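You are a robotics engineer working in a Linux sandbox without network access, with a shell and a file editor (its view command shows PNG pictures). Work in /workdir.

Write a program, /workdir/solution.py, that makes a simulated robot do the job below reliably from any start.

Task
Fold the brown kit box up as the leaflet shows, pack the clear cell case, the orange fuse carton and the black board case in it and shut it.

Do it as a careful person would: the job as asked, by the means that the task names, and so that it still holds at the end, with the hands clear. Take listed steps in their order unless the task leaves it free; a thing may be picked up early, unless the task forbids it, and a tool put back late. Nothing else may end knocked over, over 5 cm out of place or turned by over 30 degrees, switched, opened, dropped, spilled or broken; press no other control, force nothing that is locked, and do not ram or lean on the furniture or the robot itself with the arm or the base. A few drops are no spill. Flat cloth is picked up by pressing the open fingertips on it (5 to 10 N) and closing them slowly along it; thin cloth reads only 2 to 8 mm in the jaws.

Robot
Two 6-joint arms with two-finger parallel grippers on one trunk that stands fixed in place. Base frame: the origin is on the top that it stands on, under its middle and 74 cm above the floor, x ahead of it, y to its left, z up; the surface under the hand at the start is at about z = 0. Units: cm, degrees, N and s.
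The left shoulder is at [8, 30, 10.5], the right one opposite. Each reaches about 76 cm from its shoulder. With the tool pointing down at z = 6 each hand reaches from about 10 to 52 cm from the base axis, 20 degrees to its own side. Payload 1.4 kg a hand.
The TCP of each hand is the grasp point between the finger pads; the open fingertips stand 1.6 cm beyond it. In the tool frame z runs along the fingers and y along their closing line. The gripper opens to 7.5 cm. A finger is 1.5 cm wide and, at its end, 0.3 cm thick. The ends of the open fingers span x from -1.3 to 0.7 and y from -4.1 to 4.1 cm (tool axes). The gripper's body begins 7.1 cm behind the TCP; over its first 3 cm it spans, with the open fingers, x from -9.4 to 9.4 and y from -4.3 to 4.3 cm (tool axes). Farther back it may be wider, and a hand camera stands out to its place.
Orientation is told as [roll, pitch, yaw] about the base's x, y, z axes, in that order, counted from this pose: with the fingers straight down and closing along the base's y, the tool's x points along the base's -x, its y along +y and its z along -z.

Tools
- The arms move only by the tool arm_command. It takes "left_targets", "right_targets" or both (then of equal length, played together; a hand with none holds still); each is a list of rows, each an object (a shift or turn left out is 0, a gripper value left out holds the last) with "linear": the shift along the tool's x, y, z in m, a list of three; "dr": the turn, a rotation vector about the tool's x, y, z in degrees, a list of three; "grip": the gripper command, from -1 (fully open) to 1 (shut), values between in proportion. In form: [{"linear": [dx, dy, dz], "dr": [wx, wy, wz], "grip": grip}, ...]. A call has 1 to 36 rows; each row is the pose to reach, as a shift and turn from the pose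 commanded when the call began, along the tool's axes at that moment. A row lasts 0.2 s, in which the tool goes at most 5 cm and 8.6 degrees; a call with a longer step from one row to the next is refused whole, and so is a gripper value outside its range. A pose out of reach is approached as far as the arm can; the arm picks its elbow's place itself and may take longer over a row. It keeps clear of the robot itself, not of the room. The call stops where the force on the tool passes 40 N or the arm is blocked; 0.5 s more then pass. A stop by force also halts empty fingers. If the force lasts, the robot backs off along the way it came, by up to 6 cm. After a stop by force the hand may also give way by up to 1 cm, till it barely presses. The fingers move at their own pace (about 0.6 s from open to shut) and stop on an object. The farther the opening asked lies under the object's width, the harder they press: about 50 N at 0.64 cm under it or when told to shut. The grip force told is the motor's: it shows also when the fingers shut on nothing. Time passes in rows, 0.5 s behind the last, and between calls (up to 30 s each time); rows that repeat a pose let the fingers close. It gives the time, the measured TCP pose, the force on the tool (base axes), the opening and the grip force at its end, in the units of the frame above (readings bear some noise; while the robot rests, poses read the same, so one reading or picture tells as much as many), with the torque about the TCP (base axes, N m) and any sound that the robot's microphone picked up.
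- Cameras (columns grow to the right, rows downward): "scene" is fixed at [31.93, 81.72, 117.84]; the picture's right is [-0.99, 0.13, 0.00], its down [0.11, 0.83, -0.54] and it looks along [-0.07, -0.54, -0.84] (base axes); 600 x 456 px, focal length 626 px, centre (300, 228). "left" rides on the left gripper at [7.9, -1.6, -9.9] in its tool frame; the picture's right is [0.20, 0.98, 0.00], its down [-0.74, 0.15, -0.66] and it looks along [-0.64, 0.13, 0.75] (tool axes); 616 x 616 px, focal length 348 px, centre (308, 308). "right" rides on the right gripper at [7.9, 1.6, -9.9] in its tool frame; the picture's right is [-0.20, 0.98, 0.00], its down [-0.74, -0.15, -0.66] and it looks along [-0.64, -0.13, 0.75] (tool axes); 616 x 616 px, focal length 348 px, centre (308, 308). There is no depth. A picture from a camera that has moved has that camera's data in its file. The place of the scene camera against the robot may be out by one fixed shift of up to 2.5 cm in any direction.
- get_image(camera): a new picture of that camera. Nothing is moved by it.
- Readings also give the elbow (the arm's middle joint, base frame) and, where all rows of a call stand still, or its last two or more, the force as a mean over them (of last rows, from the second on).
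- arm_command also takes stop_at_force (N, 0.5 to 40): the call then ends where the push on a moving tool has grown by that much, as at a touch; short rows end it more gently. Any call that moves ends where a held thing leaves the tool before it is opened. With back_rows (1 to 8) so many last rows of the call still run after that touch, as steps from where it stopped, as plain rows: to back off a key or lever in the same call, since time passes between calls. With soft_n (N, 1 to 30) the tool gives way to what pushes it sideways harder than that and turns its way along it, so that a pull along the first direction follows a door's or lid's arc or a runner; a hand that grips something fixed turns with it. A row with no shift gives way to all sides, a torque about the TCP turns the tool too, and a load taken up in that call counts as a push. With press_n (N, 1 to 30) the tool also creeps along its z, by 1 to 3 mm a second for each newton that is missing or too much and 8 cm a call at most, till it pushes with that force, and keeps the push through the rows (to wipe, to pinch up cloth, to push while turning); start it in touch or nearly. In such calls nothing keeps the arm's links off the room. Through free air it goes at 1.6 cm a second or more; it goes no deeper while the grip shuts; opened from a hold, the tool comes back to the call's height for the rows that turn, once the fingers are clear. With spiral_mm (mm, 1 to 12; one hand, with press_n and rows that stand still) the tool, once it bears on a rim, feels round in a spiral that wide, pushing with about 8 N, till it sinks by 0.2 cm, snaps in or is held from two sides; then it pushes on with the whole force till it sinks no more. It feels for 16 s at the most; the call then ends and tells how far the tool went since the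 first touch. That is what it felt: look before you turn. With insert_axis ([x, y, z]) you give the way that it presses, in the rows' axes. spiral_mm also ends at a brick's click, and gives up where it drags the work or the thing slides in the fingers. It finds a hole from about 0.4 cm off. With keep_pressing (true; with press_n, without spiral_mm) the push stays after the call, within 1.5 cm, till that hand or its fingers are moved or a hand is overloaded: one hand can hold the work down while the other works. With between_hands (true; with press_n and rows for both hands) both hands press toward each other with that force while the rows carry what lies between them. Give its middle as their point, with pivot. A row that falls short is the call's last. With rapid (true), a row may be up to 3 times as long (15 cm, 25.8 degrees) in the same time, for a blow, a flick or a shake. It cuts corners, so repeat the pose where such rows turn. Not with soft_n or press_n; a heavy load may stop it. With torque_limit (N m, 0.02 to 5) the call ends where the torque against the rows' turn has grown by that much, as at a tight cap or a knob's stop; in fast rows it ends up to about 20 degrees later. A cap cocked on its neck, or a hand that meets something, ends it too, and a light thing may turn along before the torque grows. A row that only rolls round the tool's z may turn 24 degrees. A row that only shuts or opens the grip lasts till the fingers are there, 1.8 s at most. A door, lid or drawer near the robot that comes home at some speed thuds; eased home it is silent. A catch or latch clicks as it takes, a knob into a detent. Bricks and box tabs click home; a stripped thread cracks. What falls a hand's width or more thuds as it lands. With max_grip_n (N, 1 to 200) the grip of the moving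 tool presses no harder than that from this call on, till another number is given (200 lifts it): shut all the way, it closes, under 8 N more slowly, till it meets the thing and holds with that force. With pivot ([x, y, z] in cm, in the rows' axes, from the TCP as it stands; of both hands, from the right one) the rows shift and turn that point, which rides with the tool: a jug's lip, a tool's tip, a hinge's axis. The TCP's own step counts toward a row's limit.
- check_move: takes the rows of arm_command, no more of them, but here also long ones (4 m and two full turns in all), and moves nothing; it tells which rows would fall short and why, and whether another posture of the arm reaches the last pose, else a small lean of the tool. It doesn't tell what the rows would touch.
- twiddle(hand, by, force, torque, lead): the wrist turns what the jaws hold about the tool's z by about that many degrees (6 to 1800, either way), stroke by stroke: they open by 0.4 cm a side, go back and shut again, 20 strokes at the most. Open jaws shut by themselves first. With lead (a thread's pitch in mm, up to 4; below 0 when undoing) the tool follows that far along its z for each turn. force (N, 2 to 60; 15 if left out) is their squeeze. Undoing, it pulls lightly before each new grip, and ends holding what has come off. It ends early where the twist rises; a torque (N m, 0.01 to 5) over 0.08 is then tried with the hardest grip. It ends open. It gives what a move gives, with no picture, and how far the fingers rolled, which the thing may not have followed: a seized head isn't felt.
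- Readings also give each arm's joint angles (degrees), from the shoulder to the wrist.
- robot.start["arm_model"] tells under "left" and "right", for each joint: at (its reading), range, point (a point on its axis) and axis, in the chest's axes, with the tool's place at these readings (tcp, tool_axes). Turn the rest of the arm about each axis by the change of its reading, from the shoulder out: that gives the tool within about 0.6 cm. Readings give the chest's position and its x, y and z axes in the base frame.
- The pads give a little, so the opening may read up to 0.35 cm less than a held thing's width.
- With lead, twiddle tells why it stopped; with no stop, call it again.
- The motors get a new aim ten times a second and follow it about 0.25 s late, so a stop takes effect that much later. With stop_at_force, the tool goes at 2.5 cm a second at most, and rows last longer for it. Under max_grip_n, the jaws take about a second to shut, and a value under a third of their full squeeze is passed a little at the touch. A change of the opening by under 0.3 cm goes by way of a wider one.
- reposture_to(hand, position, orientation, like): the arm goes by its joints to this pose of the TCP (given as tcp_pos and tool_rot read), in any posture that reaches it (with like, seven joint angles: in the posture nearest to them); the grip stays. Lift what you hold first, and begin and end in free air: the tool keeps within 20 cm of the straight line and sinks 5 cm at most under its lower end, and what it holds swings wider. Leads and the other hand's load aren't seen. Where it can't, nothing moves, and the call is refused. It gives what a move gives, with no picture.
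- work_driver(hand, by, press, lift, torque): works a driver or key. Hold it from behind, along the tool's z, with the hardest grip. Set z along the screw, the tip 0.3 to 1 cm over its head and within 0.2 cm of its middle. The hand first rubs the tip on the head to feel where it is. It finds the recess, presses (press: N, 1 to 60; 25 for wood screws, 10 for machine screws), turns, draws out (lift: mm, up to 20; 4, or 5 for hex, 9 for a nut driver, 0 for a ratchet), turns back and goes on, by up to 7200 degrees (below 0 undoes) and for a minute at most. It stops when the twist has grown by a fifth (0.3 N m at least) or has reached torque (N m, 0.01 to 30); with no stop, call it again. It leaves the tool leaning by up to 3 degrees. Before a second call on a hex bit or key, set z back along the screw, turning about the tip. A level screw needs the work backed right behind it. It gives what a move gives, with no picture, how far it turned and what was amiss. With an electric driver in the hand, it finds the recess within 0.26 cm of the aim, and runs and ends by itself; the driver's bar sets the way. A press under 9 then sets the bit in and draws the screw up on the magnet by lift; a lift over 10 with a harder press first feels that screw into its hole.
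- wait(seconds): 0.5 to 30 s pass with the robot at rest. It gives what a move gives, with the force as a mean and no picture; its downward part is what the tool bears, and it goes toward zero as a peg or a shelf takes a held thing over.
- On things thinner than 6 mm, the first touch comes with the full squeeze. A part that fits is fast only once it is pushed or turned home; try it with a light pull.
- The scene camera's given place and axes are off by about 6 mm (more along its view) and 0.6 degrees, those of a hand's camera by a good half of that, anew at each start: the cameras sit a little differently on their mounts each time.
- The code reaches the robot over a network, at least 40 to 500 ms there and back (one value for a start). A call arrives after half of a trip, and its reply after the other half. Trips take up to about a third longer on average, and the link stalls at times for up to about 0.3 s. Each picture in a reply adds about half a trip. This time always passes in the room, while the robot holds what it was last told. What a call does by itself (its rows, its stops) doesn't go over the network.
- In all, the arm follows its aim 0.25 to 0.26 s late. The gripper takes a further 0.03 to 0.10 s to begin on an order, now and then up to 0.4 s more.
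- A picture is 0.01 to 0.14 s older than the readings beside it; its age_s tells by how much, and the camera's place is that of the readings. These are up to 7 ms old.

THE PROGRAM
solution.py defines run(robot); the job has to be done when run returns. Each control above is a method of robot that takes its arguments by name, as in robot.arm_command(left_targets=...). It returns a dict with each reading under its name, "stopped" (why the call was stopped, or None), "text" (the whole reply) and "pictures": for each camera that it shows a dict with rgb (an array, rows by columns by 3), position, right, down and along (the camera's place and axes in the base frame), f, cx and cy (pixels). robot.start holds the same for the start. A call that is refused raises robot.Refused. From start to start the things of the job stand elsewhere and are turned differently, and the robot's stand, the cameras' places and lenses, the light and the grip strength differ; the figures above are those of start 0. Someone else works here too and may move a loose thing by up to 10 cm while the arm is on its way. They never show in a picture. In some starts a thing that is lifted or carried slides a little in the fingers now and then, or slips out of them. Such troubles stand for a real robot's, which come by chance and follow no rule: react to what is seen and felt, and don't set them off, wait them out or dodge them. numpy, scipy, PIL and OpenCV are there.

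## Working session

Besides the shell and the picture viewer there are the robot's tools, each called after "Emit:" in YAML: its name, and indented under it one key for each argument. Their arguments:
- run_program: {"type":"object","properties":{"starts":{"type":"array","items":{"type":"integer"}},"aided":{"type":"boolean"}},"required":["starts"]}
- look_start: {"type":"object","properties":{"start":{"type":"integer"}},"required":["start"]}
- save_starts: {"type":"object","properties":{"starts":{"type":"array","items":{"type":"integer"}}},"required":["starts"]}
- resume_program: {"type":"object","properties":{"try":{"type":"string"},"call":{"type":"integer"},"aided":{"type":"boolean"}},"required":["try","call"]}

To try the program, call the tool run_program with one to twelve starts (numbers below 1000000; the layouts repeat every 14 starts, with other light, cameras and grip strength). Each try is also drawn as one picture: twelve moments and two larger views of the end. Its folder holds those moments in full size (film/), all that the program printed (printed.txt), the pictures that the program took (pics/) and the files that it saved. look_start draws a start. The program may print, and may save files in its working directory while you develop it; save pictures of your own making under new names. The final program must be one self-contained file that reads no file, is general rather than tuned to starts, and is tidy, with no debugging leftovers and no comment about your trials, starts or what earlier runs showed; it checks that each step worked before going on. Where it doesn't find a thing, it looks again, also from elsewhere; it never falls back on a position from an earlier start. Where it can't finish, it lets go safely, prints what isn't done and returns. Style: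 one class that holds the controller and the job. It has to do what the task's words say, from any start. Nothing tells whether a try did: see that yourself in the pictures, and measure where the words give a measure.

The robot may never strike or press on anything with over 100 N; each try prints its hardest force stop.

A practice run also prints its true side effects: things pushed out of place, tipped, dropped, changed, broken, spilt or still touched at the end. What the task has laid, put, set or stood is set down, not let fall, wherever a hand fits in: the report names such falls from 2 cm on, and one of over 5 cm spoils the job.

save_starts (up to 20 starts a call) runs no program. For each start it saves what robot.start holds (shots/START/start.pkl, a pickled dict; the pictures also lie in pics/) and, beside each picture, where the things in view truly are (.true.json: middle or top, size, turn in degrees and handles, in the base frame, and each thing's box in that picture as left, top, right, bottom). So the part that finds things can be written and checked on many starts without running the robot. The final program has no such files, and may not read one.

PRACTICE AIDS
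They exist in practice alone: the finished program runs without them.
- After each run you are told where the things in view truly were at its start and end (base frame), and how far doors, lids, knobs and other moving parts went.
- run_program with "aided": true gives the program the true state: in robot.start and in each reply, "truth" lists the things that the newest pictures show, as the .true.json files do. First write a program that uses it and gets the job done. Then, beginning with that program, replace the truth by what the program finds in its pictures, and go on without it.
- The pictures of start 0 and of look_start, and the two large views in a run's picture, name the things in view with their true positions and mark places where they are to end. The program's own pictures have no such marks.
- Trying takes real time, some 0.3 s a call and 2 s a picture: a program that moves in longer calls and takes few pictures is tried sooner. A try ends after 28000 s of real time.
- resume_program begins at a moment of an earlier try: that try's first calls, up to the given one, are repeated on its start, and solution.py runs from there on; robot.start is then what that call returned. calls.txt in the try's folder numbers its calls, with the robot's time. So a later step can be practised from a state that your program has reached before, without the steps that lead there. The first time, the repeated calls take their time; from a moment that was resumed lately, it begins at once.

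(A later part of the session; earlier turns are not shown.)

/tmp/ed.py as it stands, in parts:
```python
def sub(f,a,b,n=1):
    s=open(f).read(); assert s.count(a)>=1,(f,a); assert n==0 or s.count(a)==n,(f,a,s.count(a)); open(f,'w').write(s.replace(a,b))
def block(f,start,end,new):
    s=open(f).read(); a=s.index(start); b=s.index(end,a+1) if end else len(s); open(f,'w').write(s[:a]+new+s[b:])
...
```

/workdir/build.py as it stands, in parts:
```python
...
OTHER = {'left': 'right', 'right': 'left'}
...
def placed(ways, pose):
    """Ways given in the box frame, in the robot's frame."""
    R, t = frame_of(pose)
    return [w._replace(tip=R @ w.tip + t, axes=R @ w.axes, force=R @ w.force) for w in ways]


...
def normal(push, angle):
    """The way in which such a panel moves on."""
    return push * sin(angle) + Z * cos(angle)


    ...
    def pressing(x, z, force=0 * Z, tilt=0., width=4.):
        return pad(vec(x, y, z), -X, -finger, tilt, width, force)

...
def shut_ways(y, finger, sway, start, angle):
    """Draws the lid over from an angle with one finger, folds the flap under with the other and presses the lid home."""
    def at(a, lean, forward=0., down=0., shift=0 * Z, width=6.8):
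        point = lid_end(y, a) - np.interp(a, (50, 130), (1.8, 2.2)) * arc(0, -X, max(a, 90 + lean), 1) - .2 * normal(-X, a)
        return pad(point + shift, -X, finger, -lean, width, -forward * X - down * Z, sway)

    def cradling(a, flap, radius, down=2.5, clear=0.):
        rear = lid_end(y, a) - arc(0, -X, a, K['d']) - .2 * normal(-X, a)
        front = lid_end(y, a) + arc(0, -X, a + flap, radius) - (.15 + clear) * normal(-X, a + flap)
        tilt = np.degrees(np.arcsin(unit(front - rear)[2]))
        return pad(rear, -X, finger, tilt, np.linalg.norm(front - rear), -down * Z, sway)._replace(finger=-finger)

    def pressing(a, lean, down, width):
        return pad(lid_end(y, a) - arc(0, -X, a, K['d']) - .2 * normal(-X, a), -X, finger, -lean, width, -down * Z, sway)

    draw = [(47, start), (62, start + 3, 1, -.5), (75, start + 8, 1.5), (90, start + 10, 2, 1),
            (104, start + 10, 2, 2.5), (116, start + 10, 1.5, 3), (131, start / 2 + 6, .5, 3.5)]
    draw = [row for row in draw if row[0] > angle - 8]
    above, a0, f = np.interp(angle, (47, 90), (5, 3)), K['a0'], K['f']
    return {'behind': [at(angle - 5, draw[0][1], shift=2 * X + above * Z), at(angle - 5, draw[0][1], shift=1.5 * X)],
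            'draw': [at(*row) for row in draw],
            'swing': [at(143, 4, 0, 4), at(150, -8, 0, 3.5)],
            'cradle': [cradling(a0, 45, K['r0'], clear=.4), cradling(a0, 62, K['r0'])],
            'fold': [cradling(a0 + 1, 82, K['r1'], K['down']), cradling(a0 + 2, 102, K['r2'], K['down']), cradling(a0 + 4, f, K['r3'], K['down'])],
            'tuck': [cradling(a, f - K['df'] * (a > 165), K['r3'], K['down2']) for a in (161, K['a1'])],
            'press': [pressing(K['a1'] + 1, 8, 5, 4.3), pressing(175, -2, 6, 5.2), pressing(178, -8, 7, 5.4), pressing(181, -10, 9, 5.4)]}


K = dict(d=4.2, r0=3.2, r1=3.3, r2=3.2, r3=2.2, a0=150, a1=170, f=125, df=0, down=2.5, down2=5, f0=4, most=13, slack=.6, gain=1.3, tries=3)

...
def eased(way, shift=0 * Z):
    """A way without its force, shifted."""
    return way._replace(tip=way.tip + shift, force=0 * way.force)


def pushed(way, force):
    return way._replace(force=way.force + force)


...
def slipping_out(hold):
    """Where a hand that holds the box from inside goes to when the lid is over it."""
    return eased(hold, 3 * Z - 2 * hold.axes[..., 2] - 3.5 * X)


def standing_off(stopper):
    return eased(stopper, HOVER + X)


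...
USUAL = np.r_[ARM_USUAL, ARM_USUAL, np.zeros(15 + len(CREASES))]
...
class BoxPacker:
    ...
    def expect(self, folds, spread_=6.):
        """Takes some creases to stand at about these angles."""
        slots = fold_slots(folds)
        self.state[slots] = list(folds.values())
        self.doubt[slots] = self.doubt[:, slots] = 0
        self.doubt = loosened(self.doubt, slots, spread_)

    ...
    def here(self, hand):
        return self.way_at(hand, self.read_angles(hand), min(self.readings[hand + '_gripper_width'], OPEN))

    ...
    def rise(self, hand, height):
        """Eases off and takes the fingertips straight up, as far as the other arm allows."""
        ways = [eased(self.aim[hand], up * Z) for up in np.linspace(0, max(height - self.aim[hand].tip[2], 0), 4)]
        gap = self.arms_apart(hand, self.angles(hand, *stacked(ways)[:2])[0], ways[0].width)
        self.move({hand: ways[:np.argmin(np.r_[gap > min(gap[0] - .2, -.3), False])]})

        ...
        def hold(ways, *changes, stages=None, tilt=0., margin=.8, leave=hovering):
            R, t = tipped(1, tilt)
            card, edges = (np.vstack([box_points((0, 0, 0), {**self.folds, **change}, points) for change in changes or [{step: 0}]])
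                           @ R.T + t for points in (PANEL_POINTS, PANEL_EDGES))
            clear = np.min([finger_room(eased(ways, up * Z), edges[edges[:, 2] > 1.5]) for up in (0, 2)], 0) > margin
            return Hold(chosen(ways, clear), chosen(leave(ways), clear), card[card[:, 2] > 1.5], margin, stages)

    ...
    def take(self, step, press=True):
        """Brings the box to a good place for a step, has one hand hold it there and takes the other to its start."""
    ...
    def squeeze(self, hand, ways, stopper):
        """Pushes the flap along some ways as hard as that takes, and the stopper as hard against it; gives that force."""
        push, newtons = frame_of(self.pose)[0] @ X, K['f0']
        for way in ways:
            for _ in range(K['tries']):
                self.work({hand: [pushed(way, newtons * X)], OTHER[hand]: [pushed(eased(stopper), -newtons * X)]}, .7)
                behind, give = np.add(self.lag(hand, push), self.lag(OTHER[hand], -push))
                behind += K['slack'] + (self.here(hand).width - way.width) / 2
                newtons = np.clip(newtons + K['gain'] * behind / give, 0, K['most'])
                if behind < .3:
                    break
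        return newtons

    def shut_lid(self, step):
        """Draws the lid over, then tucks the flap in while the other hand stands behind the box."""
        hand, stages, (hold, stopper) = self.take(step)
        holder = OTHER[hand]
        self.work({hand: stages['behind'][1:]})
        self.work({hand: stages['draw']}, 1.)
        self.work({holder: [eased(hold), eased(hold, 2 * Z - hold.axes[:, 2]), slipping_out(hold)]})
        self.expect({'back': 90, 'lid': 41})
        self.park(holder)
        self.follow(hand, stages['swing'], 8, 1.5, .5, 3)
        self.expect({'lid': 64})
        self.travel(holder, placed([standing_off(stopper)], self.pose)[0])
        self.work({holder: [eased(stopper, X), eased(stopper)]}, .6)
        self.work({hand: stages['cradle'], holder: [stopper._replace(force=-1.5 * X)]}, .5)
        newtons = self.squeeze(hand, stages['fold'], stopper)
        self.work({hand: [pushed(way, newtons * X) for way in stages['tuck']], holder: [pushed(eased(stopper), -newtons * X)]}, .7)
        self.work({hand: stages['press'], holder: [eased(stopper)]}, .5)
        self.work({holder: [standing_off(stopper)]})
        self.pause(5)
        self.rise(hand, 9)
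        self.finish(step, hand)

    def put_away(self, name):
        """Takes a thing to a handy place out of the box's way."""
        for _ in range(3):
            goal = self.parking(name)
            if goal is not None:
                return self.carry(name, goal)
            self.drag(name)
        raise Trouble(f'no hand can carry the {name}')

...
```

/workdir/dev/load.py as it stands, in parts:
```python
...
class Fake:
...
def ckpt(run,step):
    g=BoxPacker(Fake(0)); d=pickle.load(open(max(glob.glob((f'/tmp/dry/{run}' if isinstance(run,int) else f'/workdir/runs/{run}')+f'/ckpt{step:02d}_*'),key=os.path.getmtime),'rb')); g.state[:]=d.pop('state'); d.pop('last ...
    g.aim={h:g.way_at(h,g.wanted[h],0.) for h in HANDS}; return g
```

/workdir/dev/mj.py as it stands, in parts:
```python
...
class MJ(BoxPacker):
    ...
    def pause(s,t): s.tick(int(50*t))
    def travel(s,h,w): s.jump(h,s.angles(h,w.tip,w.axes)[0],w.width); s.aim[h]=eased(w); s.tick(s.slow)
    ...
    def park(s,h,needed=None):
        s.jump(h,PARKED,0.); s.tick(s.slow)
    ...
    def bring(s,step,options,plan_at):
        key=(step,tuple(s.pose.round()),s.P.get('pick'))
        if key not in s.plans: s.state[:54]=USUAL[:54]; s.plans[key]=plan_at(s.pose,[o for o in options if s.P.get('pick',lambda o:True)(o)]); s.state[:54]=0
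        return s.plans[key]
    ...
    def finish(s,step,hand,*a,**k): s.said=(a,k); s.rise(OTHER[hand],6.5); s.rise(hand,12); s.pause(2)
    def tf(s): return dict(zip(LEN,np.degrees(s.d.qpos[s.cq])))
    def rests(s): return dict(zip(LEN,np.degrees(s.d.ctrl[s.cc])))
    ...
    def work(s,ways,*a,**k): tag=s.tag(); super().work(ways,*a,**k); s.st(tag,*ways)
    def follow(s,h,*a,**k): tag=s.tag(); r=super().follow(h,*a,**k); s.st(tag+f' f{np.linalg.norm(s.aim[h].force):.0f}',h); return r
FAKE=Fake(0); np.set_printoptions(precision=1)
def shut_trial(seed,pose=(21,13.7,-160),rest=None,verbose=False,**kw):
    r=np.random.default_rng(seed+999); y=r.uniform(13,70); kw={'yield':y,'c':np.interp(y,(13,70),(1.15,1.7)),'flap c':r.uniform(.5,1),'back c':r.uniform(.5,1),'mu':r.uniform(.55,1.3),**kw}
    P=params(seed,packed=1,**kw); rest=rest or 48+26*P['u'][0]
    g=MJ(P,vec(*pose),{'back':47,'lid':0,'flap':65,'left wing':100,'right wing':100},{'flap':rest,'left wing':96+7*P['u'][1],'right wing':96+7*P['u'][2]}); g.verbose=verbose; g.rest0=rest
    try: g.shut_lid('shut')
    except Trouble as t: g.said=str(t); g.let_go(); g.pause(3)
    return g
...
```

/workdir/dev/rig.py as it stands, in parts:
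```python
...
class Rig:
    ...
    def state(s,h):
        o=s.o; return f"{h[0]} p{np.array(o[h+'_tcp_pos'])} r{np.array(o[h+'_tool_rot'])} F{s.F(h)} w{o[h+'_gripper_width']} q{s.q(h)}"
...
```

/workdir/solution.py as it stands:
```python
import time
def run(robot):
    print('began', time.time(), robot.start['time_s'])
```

```bash
cd /workdir && python3 - <<'EOF'
exec(open('/tmp/ed.py').read())
block(J,"    def shut_lid(self, step):","    def put_away",'''    def draw_lid(self, hand, stages, hold, stopper):
        """Draws the lid over; the other hand first holds the box from inside and then goes behind it."""
        holder = OTHER[hand]
        self.work({hand: stages['behind'][1:]})
        self.work({hand: stages['draw']}, 1.)
        self.work({holder: [eased(hold), eased(hold, 2 * Z - hold.axes[:, 2]), slipping_out(hold)]})
        self.expect({'back': 90, 'lid': 41})
        self.park(holder)
        self.follow(hand, stages['swing'], 8, 1.5, .5, 3)
        self.expect({'lid': 64})
        self.travel(holder, placed([standing_off(stopper)], self.pose)[0])
        self.work({holder: [eased(stopper, X), eased(stopper)]}, .6)

    def tuck_flap(self, hand, stages, stopper):
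        """Folds the flap under, leads it in behind the front wall and presses the lid home."""
        holder = OTHER[hand]
        self.work({hand: stages['cradle'], holder: [pushed(stopper, -1.5 * X)]}, .5)
        newtons = self.squeeze(hand, stages['fold'], stopper)
        self.work({hand: [pushed(way, newtons * K['keep'] * X) for way in stages['tuck']], holder: [pushed(stopper, -newtons * K['keep'] * X)]}, .7)
        self.work({hand: stages['press'], holder: [stopper]}, .5)

    def shut_lid(self, step):
        hand, stages, (hold, stopper) = self.take(step)
        self.draw_lid(hand, stages, hold, stopper)
        self.tuck_flap(hand, stages, eased(stopper))
        self.work({OTHER[hand]: [standing_off(stopper)]})
        self.pause(5)
        self.rise(hand, 9)
        self.finish(step, hand)

''')
sub(J,"[pushed(eased(stopper), -newtons * X)]}, .7)\n                behind","[pushed(stopper, -newtons * X)]}, .7)\n                behind")
sub(B,"K = dict(d=4.2, r0=3.2, r1=3.3, r2=3.2, r3=2.2,","K = dict(keep=1, l1=8, w1=4.3, d=4.2, r0=2.7, r1=2.8, r2=2.7, r3=2.2,")
sub(B,"pressing(K['a1'] + 1, 8, 5, 4.3)","pressing(K['a1'] + 1, K['l1'], 5, K['w1'])")
sub('dev/mj.py',"s.state[:54]=USUAL[:54];","s.state[:54]=PLANERR;")
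sub('dev/mj.py',"FAKE=Fake(0);","FAKE=Fake(0); PLANERR=ckpt('077_start5',20).state[:54].copy();")
EOF
cat > dev/opt_shut.py <<'EOF'
exec(open('/workdir/dev/load.py').read()); exec(open('/workdir/dev/mj.py').read())
import copy, multiprocessing as mp
POSES=[(21,13.9,-160),(19,4,15),(21,6,30),(24,-6,60),(16,-.4,-15.5),(19,-4,-15)]
class Stop(Exception): pass
def prepared(seed):
    def tuck(s,hand,stages,stopper): s.args=hand,stages,stopper; raise Stop(s)
    old=MJ.tuck_flap; MJ.tuck_flap=tuck
    try: shut_trial(seed,POSES[seed%len(POSES)],err=1.15)
    except Stop as e: g=e.args[0]
    finally: MJ.tuck_flap=old
    hand,st,_=g.args; w=st['draw'][0]
    g.opt=min(((y,f,sw,s0) for y in(4.5,-4.5) for f in(1,-1) for sw in(-30,-15,0,15,30) for s0 in(12,0,-20)),key=lambda o:np.abs(SW(o).tip-w.tip).sum()+np.abs(SW(o).axes-w.axes).sum()); g.robot=None; g.notes=[]; return g
_sw={}
def SW(o):
    if o not in _sw: _sw[o]=shut_ways(*o,47)['draw'][0]
    return _sw[o]
def trial(g0,k,verbose=False):
    K.update(k); g=copy.copy(g0); g.d=copy.copy(g0.d); g.m=copy.copy(g0.m); g.verbose=verbose
    for n in('sent','wanted','aim','trailing','target','readings','notes'): setattr(g,n,copy.deepcopy(getattr(g0,n)))
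    hand,_,stopper=g.args; g.hardest=0; g.said=g.tuck_flap(hand,shut_ways(*g.opt,47),stopper); F=g.tf(); g.z=g.here(hand).tip[2]
    g.mx=max(int(re.search(r'flap=(-?\d+)',l)[1]) for l in g.notes); g.ok=F['back']+F['lid']>177 and F['flap']>70; g.rest=g.rests()['flap']
    g.score=g.ok*(1-np.clip((g.rest-75)/6,0,1))-np.clip((g.hardest-18)/40,0,.5)-.1*np.clip((100-g.mx)/10,0,1); return g
def job(a): g=trial(G[a[0]],a[1]); return g.score,g.ok,g.rest,g.mx,g.hardest,g.z
def load(n):
    global G
    G=[prepared(s) for s in range(n)]
    G=[g for g in G if g.tf()['back']+g.tf()['lid']>135]; print(len(G),'drawn of',n,sorted({g.opt for g in G}),flush=True)
if __name__=='__main__':
    load(72); K0=dict(K); rng=np.random.default_rng(0)
    sig=dict(keep=.15,l1=5,w1=.35,d=.4,r0=.2,r1=.2,r2=.2,r3=.2,a0=3,a1=1.3,f=5,df=5,down=1,down2=1.2,f0=1,gain=.25); names=list(sig); mean=np.array([K0[n] for n in names],float); sd=np.array(list(sig.values()))
    with mp.Pool(2) as p:
        for gen in range(8):
            C=mean+sd*rng.normal(size=(700,len(names))); idx=np.arange(700)%len(G)
            R=np.array(p.map(job,[(i,{**K0,**dict(zip(names,c))}) for i,c in zip(idx,C)]))
            adv=R[:,0]-np.array([R[idx==i,0].mean() for i in range(len(G))])[idx]; grad=adv@((C-mean)/sd)/len(adv)/ (adv.std()+1e-9)
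            print(gen,f'score {R[:,0].mean():.3f} ok {R[:,1].mean():.3f}',{n:round(m,2) for n,m in zip(names,mean.tolist())},'t',(grad*np.sqrt(700)).round(1),flush=True); mean=mean+sd*np.clip(grad*5,-.8,.8)
EOF
nohup python3 dev/opt_shut.py > /tmp/opt.txt 2>&1 &
sed -n '/def confirm_item/,/def drag/p' src/40_shift.py; sed -n '/def search_box/,/def discover_box/p' src/30_eyes.py
```

```text
    def confirm_item(self, name, hand):
        """Corrects a thing's place from where a hand is, and tells by how much."""
        before = self.items[name]
        share, pose = self.see_item(name, self.snap(hand), CARD * self.lies_in_box(name))
        if share < .35:
            del self.items[name]
            raise Trouble(f'the {name} is not where it was')
        self.items[name] = vec(pose[0], pose[1], before[2] + wrap(2 * (pose[2] - before[2])) / 2)
        return distance(self.items[name], before)

    def holds_item(self, name, hand):
        return abs(self.readings[hand + '_gripper_width'] + .15 - ITEMS[name].size[1]) < .7

    def carry(self, name, goal, into_box=False):
        """Picks a thing up, sets it down at a goal (one in the box frame, if it is to go into the box) and looks at it there."""
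        def at(pose, height, width):
            return placed([grip._replace(tip=grip.tip + height * Z, width=width)], pose)[0]

        def goal_now():
            R, t = frame_of(self.pose)
            return R @ goal + t + self.pose[2] * Z if into_box else goal

        def set_down(pose, floor, width):
            self.move({hand: [at(pose, floor + 1, 0)] * 2})
            self.move({hand: [at(pose, floor, 0)]}, .3)
            self.move({hand: [at(pose, floor, width)] * 2 + [at(pose, 5.5, width)]})
            self.items[name] = pose

        for _ in range(4):
            plan = self.carry_plan(name, goal_now(), self.pose)
            if plan is None:
                raise Trouble(f'no hand can carry the {name}')
            _, hand, grip, poses, heights = plan
            self.calibrate(hand)
            self.make_way(hand, eased(riding(grip, poses), heights[:, None] * Z))
            width = self.opening(name)
            self.travel(hand, at(self.items[name], 5.5, width))
            if self.confirm_item(name, hand) < 3:
                break
        poses[0], planned = self.items.pop(name), goal_now()
        self.move({hand: [at(poses[0], height, width) for height in (5, 1, .4, 0)]})
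        self.move({hand: [at(poses[0], 0, 0)] * 2}, max_grip_n=25)
        if not self.holds_item(name, hand):
            raise Trouble(f'the jaws have not got the {name}')
        ways = [at(pose, height, 0) for pose, height in zip(poses, heights)]
        self.move({hand: ways}, 2.5)
        if not self.holds_item(name, hand):
            raise Trouble(f'the {name} has slipped from the jaws')
        if into_box and (self.see_box(self.snap(hand)) is False or distance(goal_now(), planned) > 2.5):
            self.move({hand: ways[::-1]}, 2.5)
            set_down(poses[0], 0, width)
            raise Trouble('the box is not where it was')
        end = goal_now()
        end[2] = poses[-1, 2] + wrap(2 * (end[2] - poses[-1, 2])) / 2
        self.move({hand: [at(end, heights[-1], 0), at(end, min(heights[-1], 5), 0)]})
        set_down(end, CARD * into_box, ITEMS[name].size[1] + (.8 if into_box else 3))
        self.move({hand: [at(end, 5.5, OPEN)] * 2})
        self.confirm_item(name, hand)

    def drag_plan(self, name):
    def search_box(self, view, middle, spans, guesses=()):
        """Searches a picture for the box, with its card's middle within some spans round a pose; tells whether it was found."""
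        points = box_points((0, 0, 0), self.folds)[::3]
        offset, image = points[:, 0].mean(), cv2.blur(evidence(view, BROWN), (5, 5))
        poses = matches([(self.eye(view), image)], points - offset * X, np.ones(len(points)), middle, spans, (1.5, 1.5, 7.5), 4)
        fit = max((self.fit_guesses(view, pose - offset * heading(pose[2]), LOOSE, guesses) for pose in poses),
                  key=lambda f: f.right - f.wrong)
        found = fit.right >= 40 and fit.wrong < .2 * fit.right
        if found:
            self.accept(view, fit)
        return found

    def discover_box(self, view, guesses=()):
```

```bash
cat /tmp/opt.txt | tail -60; pgrep -af opt_shut; cd /workdir; wc -l src/*.py; cat dev/build.sh
```

```text
Traceback (most recent call last):
  File "/workdir/dev/opt_shut.py", line 29, in <module>
    load(72); K0=dict(K); rng=np.random.default_rng(0)
    ~~~~^^^^
  File "/workdir/dev/opt_shut.py", line 26, in load
    G=[prepared(s) for s in range(n)]
       ~~~~~~~~^^^
  File "/workdir/dev/opt_shut.py", line 8, in prepared
    try: shut_trial(seed,POSES[seed%len(POSES)],err=1.15)
         ~~~~~~~~~~^^^^^^^^^^^^^^^^^^^^^^^^^^^^^^^^^^^^^^
  File "<string>", line 112, in shut_trial
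  File "/workdir/build.py", line 2380, in shut_lid
    hand, stages, (hold, stopper) = self.take(step)
                                    ~~~~~~~~~^^^^^^
  File "/workdir/build.py", line 2208, in take
    holder, hold = OTHER[plan.hand], plan.holds[0]
                   ~~~~~^^^^^^^^^^^
KeyError: None
   192 src/00_head.py
   507 src/05_box.py
   204 src/06_pictures.py
    57 src/07_state.py
   342 src/10_motion.py
   199 src/20_plans.py
   266 src/30_eyes.py
   162 src/35_views.py
   274 src/40_shift.py
   302 src/50_job.py
  2505 total
#!/bin/bash
# build.sh [experiment.py|dev]: with an argument, adds the dev tail
cd /workdir
if [ "$1" = dev ]; then cat src/*.py dev/tail.py > solution.py; elif [ -n "$1" ]; then cat src/*.py dev/tail.py "$1" > solution.py; else cat src/*.py > solution.py; fi
python3 -c "import ast;ast.parse(open('solution.py').read())"
```

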